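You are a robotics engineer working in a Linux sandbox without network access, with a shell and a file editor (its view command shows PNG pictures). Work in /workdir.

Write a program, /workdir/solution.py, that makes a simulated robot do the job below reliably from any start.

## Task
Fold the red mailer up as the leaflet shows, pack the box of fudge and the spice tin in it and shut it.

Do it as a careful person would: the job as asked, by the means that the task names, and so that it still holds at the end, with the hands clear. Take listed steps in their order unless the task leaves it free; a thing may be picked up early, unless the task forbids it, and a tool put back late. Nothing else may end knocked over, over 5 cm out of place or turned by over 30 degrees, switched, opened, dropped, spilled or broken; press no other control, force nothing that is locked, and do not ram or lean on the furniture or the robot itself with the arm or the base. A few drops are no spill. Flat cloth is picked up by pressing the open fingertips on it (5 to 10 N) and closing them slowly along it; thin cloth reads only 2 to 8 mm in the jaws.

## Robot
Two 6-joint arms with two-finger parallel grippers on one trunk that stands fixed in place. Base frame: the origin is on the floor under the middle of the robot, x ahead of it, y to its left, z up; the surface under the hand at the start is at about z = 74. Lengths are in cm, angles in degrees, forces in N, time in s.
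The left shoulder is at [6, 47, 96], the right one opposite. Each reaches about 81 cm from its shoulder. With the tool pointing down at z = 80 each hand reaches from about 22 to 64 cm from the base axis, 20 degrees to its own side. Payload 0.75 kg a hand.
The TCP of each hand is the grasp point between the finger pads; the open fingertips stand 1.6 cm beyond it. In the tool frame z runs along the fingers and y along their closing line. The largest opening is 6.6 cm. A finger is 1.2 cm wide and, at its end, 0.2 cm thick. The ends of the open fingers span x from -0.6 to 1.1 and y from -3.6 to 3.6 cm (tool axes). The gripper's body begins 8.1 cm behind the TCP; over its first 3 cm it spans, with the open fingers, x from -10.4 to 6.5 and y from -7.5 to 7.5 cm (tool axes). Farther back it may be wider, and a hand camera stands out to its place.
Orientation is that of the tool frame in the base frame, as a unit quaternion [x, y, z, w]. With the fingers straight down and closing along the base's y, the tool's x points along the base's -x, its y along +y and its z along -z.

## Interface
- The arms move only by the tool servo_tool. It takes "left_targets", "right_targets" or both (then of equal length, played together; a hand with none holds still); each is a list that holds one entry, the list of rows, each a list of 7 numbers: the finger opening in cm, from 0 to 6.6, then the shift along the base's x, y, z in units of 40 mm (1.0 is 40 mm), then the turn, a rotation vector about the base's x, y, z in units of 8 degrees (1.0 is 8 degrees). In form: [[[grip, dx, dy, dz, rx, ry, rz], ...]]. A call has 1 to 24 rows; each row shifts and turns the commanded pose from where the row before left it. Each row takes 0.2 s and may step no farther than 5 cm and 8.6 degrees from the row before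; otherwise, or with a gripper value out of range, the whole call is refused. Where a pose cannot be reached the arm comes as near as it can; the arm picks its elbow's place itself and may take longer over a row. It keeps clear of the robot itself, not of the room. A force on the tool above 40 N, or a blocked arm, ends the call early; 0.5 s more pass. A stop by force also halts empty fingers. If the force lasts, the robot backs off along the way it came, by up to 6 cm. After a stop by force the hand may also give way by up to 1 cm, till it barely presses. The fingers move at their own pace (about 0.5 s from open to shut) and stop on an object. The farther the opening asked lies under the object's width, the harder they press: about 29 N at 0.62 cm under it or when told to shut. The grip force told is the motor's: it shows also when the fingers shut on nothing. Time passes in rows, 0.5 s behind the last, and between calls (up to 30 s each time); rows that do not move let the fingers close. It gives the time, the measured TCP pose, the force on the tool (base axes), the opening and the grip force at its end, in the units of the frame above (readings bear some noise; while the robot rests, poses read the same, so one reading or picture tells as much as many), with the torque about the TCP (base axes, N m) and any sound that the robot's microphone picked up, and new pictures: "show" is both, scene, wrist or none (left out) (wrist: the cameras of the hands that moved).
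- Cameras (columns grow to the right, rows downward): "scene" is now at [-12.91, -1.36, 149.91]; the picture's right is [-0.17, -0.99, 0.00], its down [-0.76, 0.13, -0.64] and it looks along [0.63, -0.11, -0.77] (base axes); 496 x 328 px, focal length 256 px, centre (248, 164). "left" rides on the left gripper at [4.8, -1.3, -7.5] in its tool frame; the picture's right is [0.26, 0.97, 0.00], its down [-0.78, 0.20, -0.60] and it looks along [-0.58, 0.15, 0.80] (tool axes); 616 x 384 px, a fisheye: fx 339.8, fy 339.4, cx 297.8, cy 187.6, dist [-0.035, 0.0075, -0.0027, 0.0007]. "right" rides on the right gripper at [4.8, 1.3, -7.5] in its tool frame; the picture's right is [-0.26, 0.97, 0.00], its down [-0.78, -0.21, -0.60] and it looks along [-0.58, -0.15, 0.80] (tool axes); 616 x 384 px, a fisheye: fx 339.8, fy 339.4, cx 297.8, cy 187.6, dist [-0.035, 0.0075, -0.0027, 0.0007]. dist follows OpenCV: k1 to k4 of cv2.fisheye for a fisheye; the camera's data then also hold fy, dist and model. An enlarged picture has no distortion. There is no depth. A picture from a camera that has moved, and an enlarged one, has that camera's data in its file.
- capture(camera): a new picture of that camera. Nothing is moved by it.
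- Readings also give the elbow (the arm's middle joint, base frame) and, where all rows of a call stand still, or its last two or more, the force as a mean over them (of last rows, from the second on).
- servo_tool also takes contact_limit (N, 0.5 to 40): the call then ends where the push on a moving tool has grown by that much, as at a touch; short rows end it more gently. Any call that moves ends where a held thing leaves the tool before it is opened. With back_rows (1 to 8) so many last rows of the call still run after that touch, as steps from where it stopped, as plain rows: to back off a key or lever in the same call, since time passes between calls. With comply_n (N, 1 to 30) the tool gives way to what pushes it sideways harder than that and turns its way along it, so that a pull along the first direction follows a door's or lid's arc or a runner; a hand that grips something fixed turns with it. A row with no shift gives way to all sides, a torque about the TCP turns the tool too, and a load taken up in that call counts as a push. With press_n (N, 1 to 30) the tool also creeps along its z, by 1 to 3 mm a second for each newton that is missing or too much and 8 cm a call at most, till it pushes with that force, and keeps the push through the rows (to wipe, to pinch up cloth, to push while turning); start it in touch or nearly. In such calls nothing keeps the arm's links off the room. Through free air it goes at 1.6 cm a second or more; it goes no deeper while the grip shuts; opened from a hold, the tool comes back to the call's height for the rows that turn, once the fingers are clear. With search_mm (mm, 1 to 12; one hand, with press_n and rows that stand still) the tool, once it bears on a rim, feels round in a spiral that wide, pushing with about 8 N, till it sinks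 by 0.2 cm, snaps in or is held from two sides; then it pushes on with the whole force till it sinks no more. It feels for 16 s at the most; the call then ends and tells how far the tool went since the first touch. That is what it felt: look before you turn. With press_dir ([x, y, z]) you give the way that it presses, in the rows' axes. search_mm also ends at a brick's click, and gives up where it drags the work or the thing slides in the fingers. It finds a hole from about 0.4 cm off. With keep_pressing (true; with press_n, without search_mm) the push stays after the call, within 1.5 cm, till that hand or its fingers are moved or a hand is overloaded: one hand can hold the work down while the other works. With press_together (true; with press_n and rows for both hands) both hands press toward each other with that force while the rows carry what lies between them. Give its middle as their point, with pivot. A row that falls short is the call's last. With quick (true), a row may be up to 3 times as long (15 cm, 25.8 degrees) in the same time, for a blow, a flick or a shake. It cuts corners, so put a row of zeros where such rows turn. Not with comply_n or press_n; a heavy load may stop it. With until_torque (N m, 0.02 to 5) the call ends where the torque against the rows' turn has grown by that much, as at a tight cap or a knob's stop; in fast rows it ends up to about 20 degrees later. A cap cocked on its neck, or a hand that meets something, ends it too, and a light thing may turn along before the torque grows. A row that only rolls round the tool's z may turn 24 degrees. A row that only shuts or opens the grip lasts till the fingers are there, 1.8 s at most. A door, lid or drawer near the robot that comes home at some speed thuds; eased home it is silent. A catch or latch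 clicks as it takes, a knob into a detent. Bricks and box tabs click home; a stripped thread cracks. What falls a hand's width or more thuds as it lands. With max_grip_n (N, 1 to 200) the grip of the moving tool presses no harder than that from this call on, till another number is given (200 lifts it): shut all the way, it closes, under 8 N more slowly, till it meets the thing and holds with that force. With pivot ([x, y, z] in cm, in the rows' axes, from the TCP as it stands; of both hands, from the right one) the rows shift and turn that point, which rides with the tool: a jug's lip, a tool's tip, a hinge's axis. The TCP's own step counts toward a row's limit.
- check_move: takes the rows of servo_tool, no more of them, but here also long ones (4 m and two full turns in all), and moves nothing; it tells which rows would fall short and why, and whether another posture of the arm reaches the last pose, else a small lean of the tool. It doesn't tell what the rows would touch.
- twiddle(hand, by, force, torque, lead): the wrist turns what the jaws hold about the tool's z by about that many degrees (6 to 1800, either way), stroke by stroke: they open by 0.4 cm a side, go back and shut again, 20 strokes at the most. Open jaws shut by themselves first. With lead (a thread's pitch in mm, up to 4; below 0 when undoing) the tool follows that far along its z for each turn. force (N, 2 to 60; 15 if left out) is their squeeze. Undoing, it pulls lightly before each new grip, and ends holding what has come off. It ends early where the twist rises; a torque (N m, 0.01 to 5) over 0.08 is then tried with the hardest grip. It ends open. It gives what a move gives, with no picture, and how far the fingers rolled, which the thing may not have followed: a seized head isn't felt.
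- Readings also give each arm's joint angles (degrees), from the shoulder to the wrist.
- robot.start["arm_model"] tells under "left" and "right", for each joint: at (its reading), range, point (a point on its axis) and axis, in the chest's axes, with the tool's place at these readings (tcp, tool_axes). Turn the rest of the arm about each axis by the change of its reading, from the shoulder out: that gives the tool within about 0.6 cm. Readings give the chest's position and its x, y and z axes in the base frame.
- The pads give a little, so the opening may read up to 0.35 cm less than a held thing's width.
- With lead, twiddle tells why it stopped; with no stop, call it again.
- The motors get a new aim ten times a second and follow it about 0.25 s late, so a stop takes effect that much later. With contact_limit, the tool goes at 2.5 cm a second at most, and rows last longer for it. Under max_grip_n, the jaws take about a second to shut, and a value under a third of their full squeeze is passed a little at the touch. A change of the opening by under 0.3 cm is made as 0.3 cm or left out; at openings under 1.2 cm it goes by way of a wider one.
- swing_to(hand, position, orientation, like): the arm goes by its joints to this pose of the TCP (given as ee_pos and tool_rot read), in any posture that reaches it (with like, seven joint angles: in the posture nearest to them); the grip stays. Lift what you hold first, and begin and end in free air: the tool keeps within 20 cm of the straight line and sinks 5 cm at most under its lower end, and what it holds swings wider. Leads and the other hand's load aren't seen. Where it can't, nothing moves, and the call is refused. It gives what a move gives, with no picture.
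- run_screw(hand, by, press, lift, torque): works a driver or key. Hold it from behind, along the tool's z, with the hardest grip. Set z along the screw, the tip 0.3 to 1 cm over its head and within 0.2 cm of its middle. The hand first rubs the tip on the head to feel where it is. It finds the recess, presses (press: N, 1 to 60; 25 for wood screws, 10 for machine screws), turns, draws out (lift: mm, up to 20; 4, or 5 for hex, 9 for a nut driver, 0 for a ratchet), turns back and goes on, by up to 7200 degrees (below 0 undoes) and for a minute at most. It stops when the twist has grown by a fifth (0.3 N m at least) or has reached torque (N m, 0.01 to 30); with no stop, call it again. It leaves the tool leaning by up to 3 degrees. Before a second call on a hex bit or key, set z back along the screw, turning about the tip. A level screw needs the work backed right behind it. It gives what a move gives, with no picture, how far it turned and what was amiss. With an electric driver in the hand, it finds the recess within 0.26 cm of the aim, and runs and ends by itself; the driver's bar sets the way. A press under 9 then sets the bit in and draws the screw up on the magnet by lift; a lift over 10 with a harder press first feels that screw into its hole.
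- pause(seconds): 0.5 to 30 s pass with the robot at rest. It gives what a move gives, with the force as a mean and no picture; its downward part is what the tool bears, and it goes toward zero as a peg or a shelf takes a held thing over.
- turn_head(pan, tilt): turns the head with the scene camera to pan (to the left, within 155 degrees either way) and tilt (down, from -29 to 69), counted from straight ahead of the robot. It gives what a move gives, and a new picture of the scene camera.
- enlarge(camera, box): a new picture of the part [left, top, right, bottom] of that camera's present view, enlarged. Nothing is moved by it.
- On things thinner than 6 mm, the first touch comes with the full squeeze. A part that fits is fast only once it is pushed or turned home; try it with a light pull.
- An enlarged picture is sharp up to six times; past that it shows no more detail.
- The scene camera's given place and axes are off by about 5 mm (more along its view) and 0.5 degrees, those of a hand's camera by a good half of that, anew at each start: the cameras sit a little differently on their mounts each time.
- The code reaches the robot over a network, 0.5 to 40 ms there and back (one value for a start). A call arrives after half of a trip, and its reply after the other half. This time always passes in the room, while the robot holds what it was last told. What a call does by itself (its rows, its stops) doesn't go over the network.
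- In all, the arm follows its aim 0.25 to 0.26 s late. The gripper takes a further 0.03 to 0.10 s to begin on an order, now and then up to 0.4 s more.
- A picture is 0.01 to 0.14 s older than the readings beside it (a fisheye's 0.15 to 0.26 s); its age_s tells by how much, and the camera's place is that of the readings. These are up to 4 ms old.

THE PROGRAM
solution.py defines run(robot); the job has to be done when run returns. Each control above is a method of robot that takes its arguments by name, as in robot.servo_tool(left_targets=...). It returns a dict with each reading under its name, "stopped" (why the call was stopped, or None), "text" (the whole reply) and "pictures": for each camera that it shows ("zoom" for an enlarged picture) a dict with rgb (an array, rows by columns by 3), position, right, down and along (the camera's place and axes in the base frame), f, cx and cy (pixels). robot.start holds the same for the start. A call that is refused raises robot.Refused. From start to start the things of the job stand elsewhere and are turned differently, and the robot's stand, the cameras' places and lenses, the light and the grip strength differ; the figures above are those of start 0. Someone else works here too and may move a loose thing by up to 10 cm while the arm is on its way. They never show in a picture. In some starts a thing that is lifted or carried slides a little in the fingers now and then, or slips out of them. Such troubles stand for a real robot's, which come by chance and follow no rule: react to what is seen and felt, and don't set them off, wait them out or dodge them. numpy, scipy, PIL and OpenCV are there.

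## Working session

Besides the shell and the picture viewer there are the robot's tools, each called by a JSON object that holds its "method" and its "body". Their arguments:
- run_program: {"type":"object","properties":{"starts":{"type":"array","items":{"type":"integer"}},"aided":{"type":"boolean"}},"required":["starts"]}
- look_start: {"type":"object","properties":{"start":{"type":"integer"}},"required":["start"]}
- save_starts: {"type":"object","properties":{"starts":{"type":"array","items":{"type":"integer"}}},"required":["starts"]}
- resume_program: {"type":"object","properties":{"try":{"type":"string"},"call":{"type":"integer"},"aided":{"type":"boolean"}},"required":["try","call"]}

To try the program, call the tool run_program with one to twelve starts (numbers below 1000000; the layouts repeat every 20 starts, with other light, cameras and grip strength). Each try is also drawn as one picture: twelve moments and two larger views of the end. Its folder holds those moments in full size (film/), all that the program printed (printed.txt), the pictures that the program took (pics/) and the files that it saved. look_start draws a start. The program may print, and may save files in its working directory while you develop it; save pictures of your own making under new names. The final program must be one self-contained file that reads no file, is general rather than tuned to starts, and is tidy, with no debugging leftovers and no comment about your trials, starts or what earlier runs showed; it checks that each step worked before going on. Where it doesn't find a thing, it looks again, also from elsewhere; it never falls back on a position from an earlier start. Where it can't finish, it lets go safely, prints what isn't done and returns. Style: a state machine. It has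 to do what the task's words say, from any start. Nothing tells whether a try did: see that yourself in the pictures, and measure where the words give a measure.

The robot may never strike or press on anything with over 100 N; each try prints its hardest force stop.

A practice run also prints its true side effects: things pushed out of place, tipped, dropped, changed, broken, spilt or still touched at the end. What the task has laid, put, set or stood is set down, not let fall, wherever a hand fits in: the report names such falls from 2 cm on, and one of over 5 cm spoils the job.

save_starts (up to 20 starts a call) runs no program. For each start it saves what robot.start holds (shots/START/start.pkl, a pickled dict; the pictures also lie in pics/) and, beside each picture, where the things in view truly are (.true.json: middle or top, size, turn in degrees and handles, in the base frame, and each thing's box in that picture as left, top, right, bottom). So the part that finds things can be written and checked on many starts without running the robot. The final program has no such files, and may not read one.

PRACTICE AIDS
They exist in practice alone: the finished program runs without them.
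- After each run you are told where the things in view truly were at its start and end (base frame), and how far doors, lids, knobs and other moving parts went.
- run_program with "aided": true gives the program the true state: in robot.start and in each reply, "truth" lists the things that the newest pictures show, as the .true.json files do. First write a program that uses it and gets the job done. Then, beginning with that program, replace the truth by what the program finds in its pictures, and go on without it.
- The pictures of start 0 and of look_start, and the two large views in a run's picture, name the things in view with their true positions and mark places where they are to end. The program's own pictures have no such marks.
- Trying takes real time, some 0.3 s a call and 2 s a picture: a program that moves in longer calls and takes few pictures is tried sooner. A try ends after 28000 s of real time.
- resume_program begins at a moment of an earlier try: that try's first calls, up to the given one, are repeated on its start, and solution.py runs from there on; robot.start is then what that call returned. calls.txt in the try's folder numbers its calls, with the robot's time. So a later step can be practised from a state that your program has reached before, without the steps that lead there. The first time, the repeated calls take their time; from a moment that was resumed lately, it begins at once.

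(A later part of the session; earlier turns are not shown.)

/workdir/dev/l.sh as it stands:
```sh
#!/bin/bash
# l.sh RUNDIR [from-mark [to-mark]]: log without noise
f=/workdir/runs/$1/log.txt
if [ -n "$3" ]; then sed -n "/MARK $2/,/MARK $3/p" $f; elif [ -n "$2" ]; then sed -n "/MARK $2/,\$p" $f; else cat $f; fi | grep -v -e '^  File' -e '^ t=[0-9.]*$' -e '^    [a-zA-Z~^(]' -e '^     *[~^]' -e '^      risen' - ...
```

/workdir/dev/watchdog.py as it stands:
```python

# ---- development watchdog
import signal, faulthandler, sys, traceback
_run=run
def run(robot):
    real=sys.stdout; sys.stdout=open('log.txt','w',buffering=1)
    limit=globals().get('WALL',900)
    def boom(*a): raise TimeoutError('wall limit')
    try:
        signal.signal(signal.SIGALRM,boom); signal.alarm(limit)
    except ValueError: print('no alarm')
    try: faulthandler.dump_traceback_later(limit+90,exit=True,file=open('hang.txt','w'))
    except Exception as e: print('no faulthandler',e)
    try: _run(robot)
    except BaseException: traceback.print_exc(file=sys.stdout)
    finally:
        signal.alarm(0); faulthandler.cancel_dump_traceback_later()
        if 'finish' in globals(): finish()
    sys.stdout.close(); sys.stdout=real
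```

```bash
cd /workdir; W=400 dev/l.sh 051_start107 | grep -A100 -e "^set down" | sed -e 's/t=[0-9.]*//' | awk '/MARK shut_lid/{f=1} {if(f){gsub(/\|\| dge=\([^)]*\)/,"");gsub(/\|\| tin=\([^)]*\)/,"")} print}' | grep -v -e "in hand" -e "seen" -e pale -e height -e "on table" -e gripped| cut -c1-235
```

```text
set down  | l (36.16 9.54 0.57) F(-1 1 10) g5.11 | r (30.68 -22.07 20.22) F(1 1 -0) g2.42 || dge=(35.3, 9.2, 75.6, 8, 8)
let go  | l (35.45 9.00 3.08) F(1 0 -3) g5.71 || dge=(35.3, 9.2, 75.2, 8, 0) || M=(35.5, 5.9, 74.1, -82, 0)
packed  | l (34.93 8.91 9.15) F(0 0 -2) g5.71
   look  35.85 5.49 -82.6 moved 0.08 -0.12 0.0 n=[271]  ERR 0.35 -0.41 -0.6 lid -0/0.2, back 89/?
   look  35.88 4.79 -82.2 moved 0.03 -0.71 0.4 n=[232]  ERR 0.58 -0.61 -0.2  || dge=(35.1, 8.7, 75.4, 8, 0) || M=(35.3, 5.4, 74.2, -82, 0) | inner L 99.4
carried  | l (33.12 11.32 3.85) F(-1 2 1) g0.84 | r (30.67 -22.05 20.41) F(1 1 0) g2.42 || dge=(33.8, 6.1, 75.3, 5, 0) || M=(33.8, 2.7, 74.2, -85, 0)
   look  34.12 2.33 -85.3 moved -0.38 0.33 -0.3 n=[223]  ERR 0.32 -0.37 -0.3  || dge=(33.8, 6.1, 75.2, 5, 0) || M=(33.8, 2.7, 74.1, -85, 0) | inner L 98.4
   look r 34.20 2.40 -85.2 moved 0.07 0.07 0.0 n=[165, 14] (-0.35 -0.33 -0.51) ERR 0.40 -0.30 -0.2 lid 1/0.2, back 89/89.5 || tin=(32, -1, 82.5, 177, 8)
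set down  | r (35.48 -0.88 1.18) F(-1 -2 2) g5.46 || tin=(34.4, -0.5, 75.6, 178, 8) | back ear L 89.5
let go  | r (34.59 -0.83 3.63) F(-1 0 -2) g6.05 || dge=(33.6, 6.3, 75.2, 5, 0) || tin=(34.3, -0.8, 75.2, 178, 0) || M=(33.7, 2.5, 74.1, -84, 0)
on tin  | l (30.86 32.09 19.81) F(0 -0 -1) g2.94 | r (35.13 -0.93 2.61) F(-2 1 13) g0.00
tin drawn  | r (35.05 0.43 2.64) F(-3 -8 7) g0.00 || tin=(34.4, 0.4, 75.2, 178, 0)
packed  | r (34.16 0.13 7.18) F(1 -0 -2) g0.00
   look  34.05 2.07 -84.6 moved -0.15 -0.33 0.7 n=[230]  ERR 0.35 -0.43 -0.6 lid 0/0.1, back 89/?
#### MARK shut_lid t 1068.2 call 641 wall 2305 cpu 7 (34.1 2.1 -84.6)
   look  34.31 1.43 -84.0 moved 0.26 -0.64 0.6 n=[201]  ERR 0.51 -0.57 -0.0    || M=(33.8, 2, 74.2, -84, 0) | inner L 99.2 | top L 81.2
carried  | l (36.17 15.05 3.82) F(1 -4 0) g0.84 | r (31.11 -21.76 20.15) F(1 1 -0) g0.00   || M=(34.8, 6.4, 74.2, -100, 0)
   look  35.23 6.08 -100.6 moved -0.27 0.08 -0.6 n=[247]  ERR 0.43 -0.32 -0.6    || M=(34.8, 6.4, 74.1, -100, 0) | inner L 98.2
lid held  | l (41.34 9.89 12.62) F(3 -0 -1) g0.21 | r (31.11 -21.73 20.32) F(1 1 -1) g0.00   || M=(34.6, 6.4, 74.2, -100, 0) | back 89.9
   look  35.06 6.01 -100.5 moved -0.18 -0.07 0.1 n=[211]  ERR 0.46 -0.39 -0.5 
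sweeping  | l (41.15 9.91 12.68) F(2 1 0) g0.21 | r (38.74 -6.67 12.81) F(3 -2 -3) g5.42   || M=(34.3, 6.7, 74.2, -103, 1) | wing R 21.9
   look  34.71 6.37 -103.0 moved -0.35 0.35 -2.5 n=[170]  ERR 0.41 -0.33 0.0 lid -1/-0.3
sweeping  | r (37.43 -5.28 12.56) F(-1 -4 1) g6.19   || M=(34.1, 6.9, 74.2, -104, 0) | wing R 48.1
   look  34.48 6.55 -104.7 moved -0.22 0.18 -1.7 n=[166]  ERR 0.38 -0.35 -0.7 lid -1/-0.3
sweeping  | r (36.72 -3.16 12.86) F(-2 -4 1) g6.23   || M=(34.2, 6.8, 74.2, -103, 0) | wing R 80.4
   look  34.58 6.54 -104.1 moved 0.10 -0.01 0.6 n=[192]  ERR 0.38 -0.26 -1.1 lid -1/-0.5
wing pinched  | l (41.22 10.07 12.71) F(0 1 0) g0.21 | r (38.66 0.40 12.78) F(3 0 -1) g0.56   || M=(34.3, 7, 74.2, -103, 1) | lid -1.1 | wing R 172.0
lid left  | l (43.80 20.43 13.04) F(-3 -0 1) g4.03 | r (38.48 0.47 12.76) F(1 0 -2) g0.53   || M=(34.2, 7.1, 74.2, -105, 0)
   look  34.62 6.74 -105.4 moved 0.04 0.21 -1.3 n=[211]  ERR 0.42 -0.36 -0.4 
sweeping  | l (43.52 16.72 12.75) F(6 1 -2) g5.42 | r (38.15 0.63 12.76) F(-1 0 -3) g0.56   || M=(33.6, 7.1, 74.2, -102, 1) | wing L 23.2
   look  33.99 6.82 -103.5 moved -0.63 0.08 1.9 n=[183]  ERR 0.39 -0.28 -1.5 lid -2/-1.4
sweeping  | l (41.59 15.90 13.01) F(5 2 -2) g6.19 | r (38.02 0.69 12.80) F(-1 1 -2) g0.59   || M=(33.1, 7, 74.2, -100, 1) | lid -2.0 | wing L 50.5
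   look  33.53 6.72 -100.3 moved -0.46 -0.10 3.2 n=[176]  ERR 0.43 -0.28 -0.3 lid -2/-2.0
sweeping  | l (39.61 14.45 12.86) F(3 1 -3) g6.23 | r (38.16 0.57 12.81) F(-0 -0 -2) g0.56   || M=(33.5, 7, 74.2, -102, 1) | wing L 88.2
   look  33.87 6.75 -102.6 moved 0.34 0.02 -2.2 n=[167]  ERR 0.37 -0.25 -0.6 lid -3/-1.6
wing pinched  | l (40.55 10.52 13.04) F(4 2 0) g0.66   || M=(33.6, 7, 74.3, -103, 1) | wing L 172.0
lid left  | l (42.08 20.11 13.01) F(-3 0 1) g5.00 | r (38.29 0.51 12.89) F(0 1 -3) g0.53   || M=(34, 7.1, 74.3, -105, 1) | wing L 91.1
   look  34.39 6.93 -105.0 moved 0.51 0.19 -2.4 n=[185]  ERR 0.39 -0.17 0.0 
flap  | l (38.14 5.40 16.10) F(5 -4 2) g3.57 | r (38.22 0.55 12.99) F(-0 0 -2) g0.53   || M=(34.1, 7, 74.4, -106, 1) | flap 110.4 | lid 0.6
   wedge lag (0.18 -0.04 0.28)
lid left  | l (37.98 5.36 16.06) F(2 -1 1) g3.50 | r (35.53 -8.61 12.80) F(2 1 -2) g5.04   || M=(34.4, 7.2, 74.1, -105, 0) | flap 105.0 | lid 3.1 | wing R 103.5
   look  34.82 6.96 -105.3 moved 0.44 0.02 -0.3 n=[201]  ERR 0.42 -0.24 -0.3 
   look r 34.89 7.00 -104.9 moved 0.07 0.04 0.4 n=[153, 36] (0.16 -0.04 0.18) ERR 0.49 -0.20 0.1  | flap 103.9
wall top held  | l (37.91 5.41 16.16) F(1 0 2) g3.46 | r (31.19 -0.60 7.49) F(-4 -8 16) g0.49   || M=(34.6, 7.5, 74.1, -105, 0) | back ear R 91.1 | flap 102.0 | lid 4.5 | outer R 90.5
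   lead (0.08 0.39 -0.14)
lowering  | l (33.01 7.01 10.90) F(1 -4 1) g3.95   | back 91.2 | flap 108.5 | lid 48.2
   lead (0.08 0.39 -0.14)
lowering  | l (32.88 7.06 9.54) F(-3 1 7) g4.38 || M=(34.6, 7.6, 74.1, -105, 0) | flap 109.4 | lid 57.3
   lead (0.08 0.28 -0.24)
lowering  | l (33.13 7.03 7.99) F(-6 5 6) g5.28  | back 90.3 | lid 67.2
shutting  | l (31.86 7.35 8.44) F(1 1 2) g6.61  | back 91.2 | flap 104.7 | front ear L 89.5
shutting  | l (30.73 7.60 7.41) F(-0 2 4) g6.61 | r (31.27 -0.51 7.47) F(-4 -5 15) g0.42  | flap 94.0 | lid 85.4
#### MARK press_home t 1215.6 call 719 wall 2667 cpu 10 (34.9 7.0 -104.9)
   look  35.07 7.22 -105.2 moved 0.18 0.22 -0.3 n=[182]  ERR 0.47 -0.38 -0.2  | outer R 89.6
pressed  | l (31.18 8.12 6.28) F(0 2 14) g0.00 | r (30.95 -21.73 20.09) F(1 1 -0) g0.53  | flap 88.1 | lid 91.5
   look  35.07 7.26 -105.3 moved 0.00 0.04 -0.1 n=[226]  ERR 0.47 -0.34 -0.3  | back ear R 89.5
The mailer is folded, packed and shut.
END t 1246.3 calls 732 wall 2726
```

```bash
cd /workdir; ls; ls src dev; wc -l src/*.py; cat dev/build.sh; cat dev/e0.py; cat dev/fk.sh
```

```text
__pycache__
dev
geo0.py
pics
runs
shots
solution.py
src
start0
dev:
aid.py
aid2.py
build.sh
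cal1.py
cal2.py
cal3.py
cal4.py
e0.py
e1.py
e10.py
e11.py
e12.py
e13.py
e14.py
e15.py
e16.py
e2.py
e20.py
e3.py
e4.py
e5.py
e6.py
e7.py
e8.py
e9.py
ed.py
fake.py
fake2.py
feas.py
feas2.py
feas3.py
fit1.py
fit2.py
fit3.py
fk.sh
fk2.py
gr.py
kin.py
l.sh
lib0.py
lidease.py
lidmap.py
log.sh
model.py
mont.py
movers.py
off.py
old
packs.py
plat.pkl
rect.py
src_v44
src_v46
src_v47
src_v48
src_v50
state
t_find.py
t_plan.py
t_room.py
t_sight.py
t_terms.py
top.py
top2.py
views.py
watchdog.py

src:
a_core.py
b_arms.py
c_model.py
d_calib.py
d_sight.py
e_eyes.py
f_poses.py
g_plan.py
h_moves.py
i_fold.py
j_pack.py
k_lid.py
l_job.py
   219 src/a_core.py
   253 src/b_arms.py
   140 src/c_model.py
   221 src/d_calib.py
   226 src/d_sight.py
    89 src/e_eyes.py
   204 src/f_poses.py
   162 src/g_plan.py
   263 src/h_moves.py
   221 src/i_fold.py
   342 src/j_pack.py
   118 src/k_lid.py
   254 src/l_job.py
  2712 total
#!/bin/bash
cd /workdir; cat src/[a-y]_*.py dev/aid.py dev/aid2.py "$@" dev/watchdog.py > solution.py; python3 -m py_compile solution.py && echo built
WALL=9000; ATTEMPTS=4
#!/bin/bash
# fk.sh A B: fake runs in two processes
cd /workdir
OMP_NUM_THREADS=1 timeout 560 python3 dev/fake.py "$1" > /tmp/fa.txt 2>&1 &
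OMP_NUM_THREADS=1 timeout 560 python3 dev/fake.py "$2" > /tmp/fb.txt 2>&1
wait; cat /tmp/fa.txt /tmp/fb.txt | cut -c1-200
```

```bash
cd /workdir; dev/build.sh dev/e0.py; cp -r src dev/src_v52
```

```text
built
```

{"method": "run_program", "body": {"starts": [121,122,123,125,129,131,135,127,134,126,141,145], "aided": true}}

```text
start 121: the program ran to its end; ended at 1269 s after 754 calls; force stops 0; side effects: none; picture: runs/052_start121/film.png
truly, at the start (base frame, cm): red mailer middle [23.4, 22.7, 74.1], turned -88.0 degrees; box of fudge middle [49.4, -10.3, 74.9], turned 63.0 degrees; red mailer inside top [23.8, 22.7, 74.3], turned -88.0 degrees; spice tin middle [46.8, 4.1, 74.9], turned -146.0 degrees; red mailer right inner wall middle [23.9, 3.5, 74.1], turned to 0.0 degrees (shut 90.0, open 0.0); red mailer right wall top middle [23.8, 7.0, 74.1], turned to 0.0 degrees (shut 90.0, open 0.0); red mailer left back ear middle [31.6, 33.8, 74.1], turned to 0.0 degrees (shut 90.0, open 0.0); red mailer right back ear middle [32.2, 12.1, 74.1], turned to 0.0 degrees (shut 90.0, open 0.0); red mailer left lid wing middle [40.2, 33.3, 74.1], turned to 0.0 degrees (shut 90.0, open 0.0); red mailer right lid wing middle [40.8, 13.1, 74.1], turned to 0.0 degrees (shut 90.0, open 0.0); red mailer left outer wall middle [23.0, 34.8, 74.1], turned to -0.0 degrees (shut 90.0, open 0.0); red mailer right outer wall middle [23.7, 10.6, 74.1], turned to -0.0 degrees (shut 90.0, open 0.0); red mailer left wall top middle [22.9, 38.4, 74.1], turned to 0.0 degrees (shut 90.0, open 0.0); red mailer left inner wall middle [22.8, 41.9, 74.1], turned to 0.0 degrees (shut 90.0, open 0.0); red mailer back wall middle [32.0, 22.9, 74.1], turned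 to -0.0 degrees (shut 90.0, open 0.0); red mailer lid middle [40.5, 23.2, 74.1], turned to -0.0 degrees (shut 90.0, open 0.0)
truly, at the end (base frame, cm): red mailer middle [35.8, 8.8, 74.1], turned -97.0 degrees; box of fudge middle [36.4, 12.6, 75.2], turned 171.0 degrees; red mailer inside top [36.2, 8.7, 74.3], turned -97.0 degrees; spice tin middle [36.1, 7.1, 75.2], turned -170.0 degrees; red mailer left wall top middle [36.9, 17.2, 80.7], turned to 81.8 degrees (shut 90.0, open 0.0); red mailer left outer wall middle [36.9, 17.5, 77.4], turned to 89.6 degrees (shut 90.0, open 0.0); red mailer left lid wing middle [36.9, 16.3, 78.0], turned to 90.9 degrees (shut 90.0, open 0.0); red mailer left inner wall middle [36.8, 16.8, 77.6], turned to 97.5 degrees (shut 90.0, open 0.0); red mailer left back ear middle [39.8, 16.8, 77.2], turned to 89.5 degrees (shut 90.0, open 0.0); red mailer lid middle [35.9, 8.7, 80.4], turned to 91.5 degrees (shut 90.0, open 0.0); red mailer right wall top middle [34.8, 0.3, 80.7], turned to 89.1 degrees (shut 90.0, open 0.0); red mailer front wall middle [30.4, 9.4, 77.4], turned to 89.3 degrees (shut 90.0, open 0.0); red mailer tuck flap middle [30.7, 9.4, 77.3], turned to 88.1 degrees (shut 90.0, open 0.0); red mailer right outer wall middle [34.8, 0.0, 77.4], turned to 89.6 degrees (shut 90.0, open 0.0); red mailer right front ear middle [31.8, 0.7, 77.3], turned to 89.5 degrees (shut 90.0, open 0.0); red mailer right inner wall middle [34.8, 0.7, 77.5], turned to 90.2 degrees (shut 90.0, open 0.0)
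truly, parts that move: red mailer right inner wall turns from 90 (shut) to 0 (open) degrees: 0 at the start, 0 to 98.9 on the way, 90.2 at the end; red mailer right wall top turns from 90 (shut) to 0 (open) degrees: 0 at the start, -0.5 to 99.4 on the way, 89.1 at the end; red mailer left back ear turns from 90 (shut) to 0 (open) degrees: 0 at the start, 0 to 169.9 on the way, 89.5 at the end; red mailer right back ear turns from 90 (shut) to 0 (open) degrees: 0 at the start, 0 to 168 on the way, 89.5 at the end; red mailer left lid wing turns from 90 (shut) to 0 (open) degrees: 0 at the start, -0.9 to 172 on the way, 90.9 at the end; red mailer right lid wing turns from 90 (shut) to 0 (open) degrees: 0 at the start, 0 to 172 on the way, 103.2 at the end; red mailer left outer wall turns from 90 (shut) to 0 (open) degrees: -0 at the start, -0 to 90.4 on the way, 89.6 at the end; red mailer right outer wall turns from 90 (shut) to 0 (open) degrees: -0 at the start, -0.5 to 90.4 on the way, 89.6 at the end

start 122: the program ran to its end; ended at 1181 s after 704 calls; force stops 1, the hardest at 42 N; side effects: none; picture: runs/052_start122/film.png
truly, at the start (base frame, cm): red mailer middle [42.0, 14.8, 74.1], turned -66.0 degrees; box of fudge middle [36.7, -13.6, 74.9], turned 39.0 degrees; red mailer inside top [42.4, 14.9, 74.3], turned -66.0 degrees; spice tin middle [66.1, -13.9, 74.9], turned 101.0 degrees; red mailer right inner wall middle [50.0, -2.7, 74.1], turned to 0.0 degrees (shut 90.0, open 0.0); red mailer right front ear middle [38.8, 1.4, 74.1], turned to -0.0 degrees (shut 90.0, open 0.0); red mailer left outer wall middle [37.0, 25.8, 74.1], turned to -0.0 degrees (shut 90.0, open 0.0); red mailer left front ear middle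 [29.8, 21.2, 74.1], turned to -0.0 degrees (shut 90.0, open 0.0); red mailer right wall top middle [48.5, 0.5, 74.1], turned to 0.0 degrees (shut 90.0, open 0.0); red mailer left wall top middle [35.6, 29.1, 74.1], turned to 0.0 degrees (shut 90.0, open 0.0); red mailer front wall middle [34.2, 11.2, 74.1], turned to 0.0 degrees (shut 90.0, open 0.0); red mailer left inner wall middle [34.1, 32.3, 74.1], turned to 0.0 degrees (shut 90.0, open 0.0); red mailer left back ear middle [45.3, 28.2, 74.1], turned to 0.0 degrees (shut 90.0, open 0.0); red mailer right outer wall middle [47.0, 3.8, 74.1], turned to -0.0 degrees (shut 90.0, open 0.0); red mailer back wall middle [49.9, 18.4, 74.1], turned to -0.0 degrees (shut 90.0, open 0.0); red mailer left lid wing middle [53.5, 31.1, 74.1], turned to 0.0 degrees (shut 90.0, open 0.0)
truly, at the end (base frame, cm): red mailer middle [36.2, 7.2, 74.1], turned -101.0 degrees; box of fudge middle [37.0, 10.6, 75.2], turned -11.0 degrees; red mailer left wall top middle [37.8, 15.6, 80.7], turned to 80.6 degrees (shut 90.0, open 0.0); red mailer left outer wall middle [37.9, 15.9, 77.4], turned to 89.6 degrees (shut 90.0, open 0.0); red mailer left inner wall middle [37.8, 15.2, 77.6], turned to 98.7 degrees (shut 90.0, open 0.0); red mailer left lid wing middle [37.8, 14.7, 78.0], turned to 91.5 degrees (shut 90.0, open 0.0); red mailer right wall top middle [34.5, -1.1, 80.7], turned to 80.3 degrees (shut 90.0, open 0.0); red mailer left back ear middle [40.7, 15.0, 77.2], turned to 89.5 degrees (shut 90.0, open 0.0); red mailer right outer wall middle [34.4, -1.5, 77.4], turned to 89.7 degrees (shut 90.0, open 0.0); red mailer right inner wall middle [34.6, -0.8, 77.6], turned to 98.9 degrees (shut 90.0, open 0.0); red mailer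 right back ear middle [37.4, -1.7, 77.2], turned to 89.5 degrees (shut 90.0, open 0.0); red mailer right front ear middle [31.5, -0.5, 77.3], turned to 89.5 degrees (shut 90.0, open 0.0); red mailer right lid wing middle [34.9, 0.2, 78.1], turned to 103.2 degrees (shut 90.0, open 0.0); red mailer lid middle [36.2, 7.2, 80.4], turned to 91.5 degrees (shut 90.0, open 0.0); red mailer front wall middle [30.8, 8.3, 77.4], turned to 89.3 degrees (shut 90.0, open 0.0); red mailer tuck flap middle [31.1, 8.2, 77.3], turned to 88.1 degrees (shut 90.0, open 0.0)
truly, parts that move: red mailer right inner wall turns from 90 (shut) to 0 (open) degrees: 0 at the start, -1 to 107.8 on the way, 98.9 at the end; red mailer right front ear turns from 90 (shut) to 0 (open) degrees: -0 at the start, -27.9 to 172 on the way, 89.5 at the end; red mailer left outer wall turns from 90 (shut) to 0 (open) degrees: -0 at the start, -2 to 90.4 on the way, 89.6 at the end; red mailer left front ear turns from 90 (shut) to 0 (open) degrees: -0 at the start, -27.9 to 172 on the way, 89.5 at the end; red mailer right wall top turns from 90 (shut) to 0 (open) degrees: 0 at the start, -1 to 99.5 on the way, 80.3 at the end; red mailer left wall top turns from 90 (shut) to 0 (open) degrees: 0 at the start, -1.1 to 89.8 on the way, 80.6 at the end; red mailer front wall turns from 90 (shut) to 0 (open) degrees: 0 at the start, 0 to 146.7 on the way, 89.3 at the end; red mailer left inner wall turns from 90 (shut) to 0 (open) degrees: 0 at the start, 0 to 110.4 on the way, 98.7 at the end

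start 123: the program ran to its end; ended at 1107 s after 662 calls; force stops 1, the hardest at 40 N; side effects: none; picture: runs/052_start123/film.png
truly, at the start (base frame, cm): red mailer middle [40.8, 19.2, 74.1], turned -68.0 degrees; box of fudge middle [36.0, -2.6, 74.9], turned 10.0 degrees; red mailer inside top [41.2, 19.4, 74.3], turned -68.0 degrees; spice tin middle [60.9, -5.5, 74.9], turned -155.0 degrees; red mailer left outer wall middle [36.3, 30.4, 74.1], turned to -0.0 degrees (shut 90.0, open 0.0); red mailer left back ear middle [44.6, 32.5, 74.1], turned to 0.0 degrees (shut 90.0, open 0.0); red mailer left wall top middle [34.9, 33.8, 74.1], turned to 0.0 degrees (shut 90.0, open 0.0); red mailer back wall middle [48.9, 22.5, 74.1], turned to -0.0 degrees (shut 90.0, open 0.0); red mailer left front ear middle [28.8, 26.1, 74.1], turned to -0.0 degrees (shut 90.0, open 0.0); red mailer left inner wall middle [33.6, 37.0, 74.1], turned to 0.0 degrees (shut 90.0, open 0.0); red mailer front wall middle [32.9, 16.0, 74.1], turned to 0.0 degrees (shut 90.0, open 0.0); red mailer left lid wing middle [52.9, 35.1, 74.1], turned to 0.0 degrees (shut 90.0, open 0.0); red mailer lid middle [56.7, 25.8, 74.1], turned to -0.0 degrees (shut 90.0, open 0.0); red mailer right back ear middle [52.9, 12.4, 74.1], turned to 0.0 degrees (shut 90.0, open 0.0); red mailer right outer wall middle [45.4, 8.1, 74.1], turned to -0.0 degrees (shut 90.0, open 0.0); red mailer right front ear middle [37.1, 6.0, 74.1], turned to -0.0 degrees (shut 90.0, open 0.0)
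truly, at the end (base frame, cm): red mailer middle [35.5, 13.6, 74.1], turned -86.0 degrees; box of fudge middle [35.5, 17.2, 75.2], turned -176.0 degrees; red mailer inside top [35.9, 13.6, 74.3], turned -86.0 degrees; spice tin middle [35.6, 11.8, 75.2], turned -170.0 degrees; red mailer left wall top middle [34.9, 22.1, 80.7], turned to 81.5 degrees (shut 90.0, open 0.0); red mailer left outer wall middle [34.9, 22.4, 77.4], turned to 89.6 degrees (shut 90.0, open 0.0); red mailer left lid wing middle [35.1, 21.2, 78.0], turned to 91.4 degrees (shut 90.0, open 0.0); red mailer left inner wall middle [35.0, 21.7, 77.6], turned to 97.8 degrees (shut 90.0, open 0.0); red mailer left back ear middle [37.9, 22.3, 77.2], turned to 89.5 degrees (shut 90.0, open 0.0); red mailer lid middle [35.5, 13.6, 80.4], turned to 91.5 degrees (shut 90.0, open 0.0); red mailer front wall middle [30.1, 13.3, 77.4], turned to 89.3 degrees (shut 90.0, open 0.0); red mailer tuck flap middle [30.4, 13.3, 77.3], turned to 88.1 degrees (shut 90.0, open 0.0); red mailer back wall middle [40.8, 14.0, 77.4], turned to 91.0 degrees (shut 90.0, open 0.0); red mailer right wall top middle [36.1, 5.1, 80.7], turned to 80.3 degrees (shut 90.0, open 0.0); red mailer right lid wing middle [36.1, 6.5, 78.1], turned to 103.2 degrees (shut 90.0, open 0.0); red mailer right inner wall middle [36.0, 5.5, 77.6], turned to 98.9 degrees (shut 90.0, open 0.0)
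truly, parts that move: red mailer left outer wall turns from 90 (shut) to 0 (open) degrees: -0 at the start, -0 to 90.4 on the way, 89.6 at the end; red mailer left back ear turns from 90 (shut) to 0 (open) degrees: 0 at the start, 0 to 166.8 on the way, 89.5 at the end; red mailer left wall top turns from 90 (shut) to 0 (open) degrees: 0 at the start, -0.6 to 94 on the way, 81.5 at the end; red mailer back wall turns from 90 (shut) to 0 (open) degrees: -0 at the start, -0 to 91.2 on the way, 91 at the end; red mailer left front ear turns from 90 (shut) to 0 (open) degrees: -0 at the start, -27.5 to 172 on the way, 89.5 at the end; red mailer left inner wall turns from 90 (shut) to 0 (open) degrees: 0 at the start, 0 to 110.4 on the way, 97.8 at the end; red mailer front wall turns from 90 (shut) to 0 (open) degrees: 0 at the start, 0 to 146.4 on the way, 89.3 at the end; red mailer left lid wing turns from 90 (shut) to 0 (open) degrees: 0 at the start, 0 to 172 on the way, 91.4 at the end

start 125: the program ran to its end; ended at 1191 s after 702 calls; force stops 0; side effects: none; picture: runs/052_start125/film.png
truly, at the start (base frame, cm): red mailer middle [30.0, 9.7, 74.1], turned -55.0 degrees; box of fudge middle [42.2, -18.6, 74.9], turned -20.0 degrees; red mailer inside top [30.3, 9.9, 74.3], turned -55.0 degrees; spice tin middle [54.0, -5.1, 74.9], turned -6.0 degrees; red mailer back wall middle [37.1, 14.7, 74.1], turned to -0.0 degrees (shut 90.0, open 0.0); red mailer left back ear middle [30.6, 23.4, 74.1], turned to 0.0 degrees (shut 90.0, open 0.0); red mailer left outer wall middle [23.0, 19.5, 74.1], turned to -0.0 degrees (shut 90.0, open 0.0); red mailer right front ear middle [29.3, -4.1, 74.1], turned to -0.0 degrees (shut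 90.0, open 0.0); red mailer right inner wall middle [41.1, -6.0, 74.1], turned to 0.0 degrees (shut 90.0, open 0.0); red mailer lid middle [44.0, 19.6, 74.1], turned to -0.0 degrees (shut 90.0, open 0.0); red mailer right wall top middle [39.1, -3.1, 74.1], turned to 0.0 degrees (shut 90.0, open 0.0); red mailer left wall top middle [20.9, 22.4, 74.1], turned to 0.0 degrees (shut 90.0, open 0.0); red mailer left lid wing middle [38.1, 27.8, 74.1], turned to 0.0 degrees (shut 90.0, open 0.0); red mailer front wall middle [23.0, 4.7, 74.1], turned to 0.0 degrees (shut 90.0, open 0.0); red mailer right back ear middle [43.2, 5.7, 74.1], turned to 0.0 degrees (shut 90.0, open 0.0); red mailer right outer wall middle [37.0, -0.2, 74.1], turned to -0.0 degrees (shut 90.0, open 0.0)
truly, at the end (base frame, cm): red mailer middle [35.9, 9.9, 74.1], turned -86.0 degrees; box of fudge middle [35.7, 13.4, 75.2], turned 4.0 degrees; red mailer left wall top middle [35.3, 18.4, 80.7], turned to 81.6 degrees (shut 90.0, open 0.0); red mailer left outer wall middle [35.3, 18.7, 77.4], turned to 89.6 degrees (shut 90.0, open 0.0); red mailer left lid wing middle [35.5, 17.5, 78.0], turned to 90.8 degrees (shut 90.0, open 0.0); red mailer left inner wall middle [35.3, 18.0, 77.6], turned to 97.7 degrees (shut 90.0, open 0.0); red mailer left back ear middle [38.3, 18.6, 77.2], turned to 89.5 degrees (shut 90.0, open 0.0); red mailer lid middle [35.9, 9.9, 80.4], turned to 91.5 degrees (shut 90.0, open 0.0); red mailer right wall top middle [36.5, 1.4, 80.7], turned to 81.2 degrees (shut 90.0, open 0.0); red mailer front wall middle [30.5, 9.5, 77.4], turned to 89.3 degrees (shut 90.0, open 0.0); red mailer tuck flap middle [30.8, 9.5, 77.3], turned to 88.1 degrees (shut 90.0, open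 0.0); red mailer back wall middle [41.2, 10.2, 77.4], turned to 91.0 degrees (shut 90.0, open 0.0); red mailer right outer wall middle [36.5, 1.1, 77.4], turned to 89.6 degrees (shut 90.0, open 0.0); red mailer right inner wall middle [36.4, 1.8, 77.6], turned to 98.1 degrees (shut 90.0, open 0.0); red mailer right lid wing middle [36.5, 2.8, 78.1], turned to 103.2 degrees (shut 90.0, open 0.0); red mailer right back ear middle [39.4, 1.6, 77.2], turned to 89.7 degrees (shut 90.0, open 0.0)
truly, parts that move: red mailer back wall turns from 90 (shut) to 0 (open) degrees: -0 at the start, -0 to 91.2 on the way, 91 at the end; red mailer left back ear turns from 90 (shut) to 0 (open) degrees: 0 at the start, 0 to 166.8 on the way, 89.5 at the end; red mailer left outer wall turns from 90 (shut) to 0 (open) degrees: -0 at the start, -0 to 90.5 on the way, 89.6 at the end; red mailer right front ear turns from 90 (shut) to 0 (open) degrees: -0 at the start, -22 to 172 on the way, 89.5 at the end; red mailer right inner wall turns from 90 (shut) to 0 (open) degrees: 0 at the start, 0 to 106.6 on the way, 98.1 at the end; red mailer lid turns from 90 (shut) to 0 (open) degrees: -0 at the start, -1.2 to 91.5 on the way, 91.5 at the end; red mailer right wall top turns from 90 (shut) to 0 (open) degrees: 0 at the start, -0.5 to 99.3 on the way, 81.2 at the end; red mailer left wall top turns from 90 (shut) to 0 (open) degrees: 0 at the start, -0.6 to 96.5 on the way, 81.6 at the end

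start 129: the program ran to its end; ended at 1203 s after 705 calls; force stops 1, the hardest at 40 N; side effects: none; picture: runs/052_start129/film.png
truly, at the start (base frame, cm): red mailer middle [35.1, 18.1, 74.1], turned -123.0 degrees; box of fudge middle [41.1, -9.7, 74.9], turned 100.0 degrees; red mailer inside top [35.4, 17.9, 74.3], turned -123.0 degrees; spice tin middle [53.4, -7.6, 74.9], turned -18.0 degrees; red mailer left outer wall middle [41.7, 28.2, 74.1], turned to -0.0 degrees (shut 90.0, open 0.0); red mailer front wall middle [27.8, 22.8, 74.1], turned to 0.0 degrees (shut 90.0, open 0.0); red mailer back wall middle [42.3, 13.4, 74.1], turned to -0.0 degrees (shut 90.0, open 0.0); red mailer left front ear middle [33.9, 31.9, 74.1], turned to -0.0 degrees (shut 90.0, open 0.0); red mailer left back ear middle [48.1, 22.5, 74.1], turned to 0.0 degrees (shut 90.0, open 0.0); red mailer right back ear middle [36.2, 4.3, 74.1], turned to 0.0 degrees (shut 90.0, open 0.0); red mailer left wall top middle [43.6, 31.2, 74.1], turned to 0.0 degrees (shut 90.0, open 0.0); red mailer right lid wing middle [43.9, 0.3, 74.1], turned to 0.0 degrees (shut 90.0, open 0.0); red mailer right inner wall middle [24.5, 2.0, 74.1], turned to 0.0 degrees (shut 90.0, open 0.0); red mailer right wall top middle [26.5, 5.0, 74.1], turned to 0.0 degrees (shut 90.0, open 0.0); red mailer right outer wall middle [28.4, 8.0, 74.1], turned to -0.0 degrees (shut 90.0, open 0.0); red mailer left inner wall middle [45.6, 34.2, 74.1], turned to 0.0 degrees (shut 90.0, open 0.0)
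truly, at the end (base frame, cm): red mailer middle [37.7, 12.7, 74.1], turned -90.0 degrees; box of fudge middle [37.7, 15.9, 75.2], turned -179.0 degrees; red mailer inside top [38.1, 12.7, 74.3], turned -90.0 degrees; spice tin middle [38.0, 10.3, 75.2], turned -107.0 degrees; red mailer left wall top middle [37.7, 21.2, 80.7], turned to 81.6 degrees (shut 90.0, open 0.0); red mailer left front ear middle [34.6, 21.2, 77.3], turned to 89.5 degrees (shut 90.0, open 0.0); red mailer left outer wall middle [37.7, 21.5, 77.4], turned to 89.6 degrees (shut 90.0, open 0.0); red mailer left lid wing middle [37.8, 20.3, 78.0], turned to 91.6 degrees (shut 90.0, open 0.0); red mailer left inner wall middle [37.7, 20.8, 77.6], turned to 97.7 degrees (shut 90.0, open 0.0); red mailer left back ear middle [40.6, 21.2, 77.2], turned to 89.5 degrees (shut 90.0, open 0.0); red mailer lid middle [37.7, 12.7, 80.4], turned to 91.5 degrees (shut 90.0, open 0.0); red mailer front wall middle [32.2, 12.7, 77.4], turned to 89.3 degrees (shut 90.0, open 0.0); red mailer tuck flap middle [32.5, 12.7, 77.3], turned to 88.1 degrees (shut 90.0, open 0.0); red mailer back wall middle [43.0, 12.7, 77.4], turned to 91.1 degrees (shut 90.0, open 0.0); red mailer right wall top middle [37.7, 4.2, 80.7], turned to 80.7 degrees (shut 90.0, open 0.0); red mailer right lid wing middle [37.8, 5.5, 78.1], turned to 103.2 degrees (shut 90.0, open 0.0)
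truly, parts that move: red mailer left outer wall turns from 90 (shut) to 0 (open) degrees: -0 at the start, -0.1 to 90.4 on the way, 89.6 at the end; red mailer front wall turns from 90 (shut) to 0 (open) degrees: 0 at the start, 0 to 147.1 on the way, 89.3 at the end; red mailer back wall turns from 90 (shut) to 0 (open) degrees: -0 at the start, -0 to 91.2 on the way, 91.1 at the end; red mailer left front ear turns from 90 (shut) to 0 (open) degrees: -0 at the start, -27.9 to 172 on the way, 89.5 at the end; red mailer left back ear turns from 90 (shut) to 0 (open) degrees: 0 at the start, 0 to 166.3 on the way, 89.5 at the end; red mailer right back ear turns from 90 (shut) to 0 (open) degrees: 0 at the start, 0 to 161.6 on the way, 89.5 at the end; red mailer left wall top turns from 90 (shut) to 0 (open) degrees: 0 at the start, -0.6 to 99.1 on the way, 81.6 at the end; red mailer right lid wing turns from 90 (shut) to 0 (open) degrees: 0 at the start, 0 to 172 on the way, 103.2 at the end

start 131: the program ran to its end; ended at 1112 s after 652 calls; force stops 0; side effects: none; picture: runs/052_start131/film.png
truly, at the start (base frame, cm): red mailer middle [42.8, 9.5, 74.1], turned -170.0 degrees; box of fudge middle [45.7, -31.1, 74.9], turned -58.0 degrees; red mailer inside top [42.8, 9.1, 74.3], turned -170.0 degrees; spice tin middle [49.4, -21.6, 74.9], turned 179.0 degrees; red mailer right front ear middle [30.6, 16.0, 74.1], turned to -0.0 degrees (shut 90.0, open 0.0); red mailer right outer wall middle [30.9, 7.4, 74.1], turned to -0.0 degrees (shut 90.0, open 0.0); red mailer right wall top middle [27.3, 6.7, 74.1], turned to 0.0 degrees (shut 90.0, open 0.0); red mailer front wall middle [41.3, 18.0, 74.1], turned to 0.0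 degrees (shut 90.0, open 0.0); red mailer right inner wall middle [23.9, 6.1, 74.1], turned to 0.0 degrees (shut 90.0, open 0.0); red mailer right back ear middle [33.6, -0.8, 74.1], turned to 0.0 degrees (shut 90.0, open 0.0); red mailer back wall middle [44.3, 1.0, 74.1], turned to -0.0 degrees (shut 90.0, open 0.0); red mailer tuck flap middle [47.2, -15.4, 74.1], turned to -0.0 degrees (shut 90.0, open 0.0); red mailer left front ear middle [52.0, 19.8, 74.1], turned to -0.0 degrees (shut 90.0, open 0.0); red mailer right lid wing middle [35.8, -9.2, 74.1], turned to 0.0 degrees (shut 90.0, open 0.0); red mailer left outer wall middle [54.7, 11.6, 74.1], turned to -0.0 degrees (shut 90.0, open 0.0); red mailer lid middle [45.8, -7.4, 74.1], turned to -0.0 degrees (shut 90.0, open 0.0)
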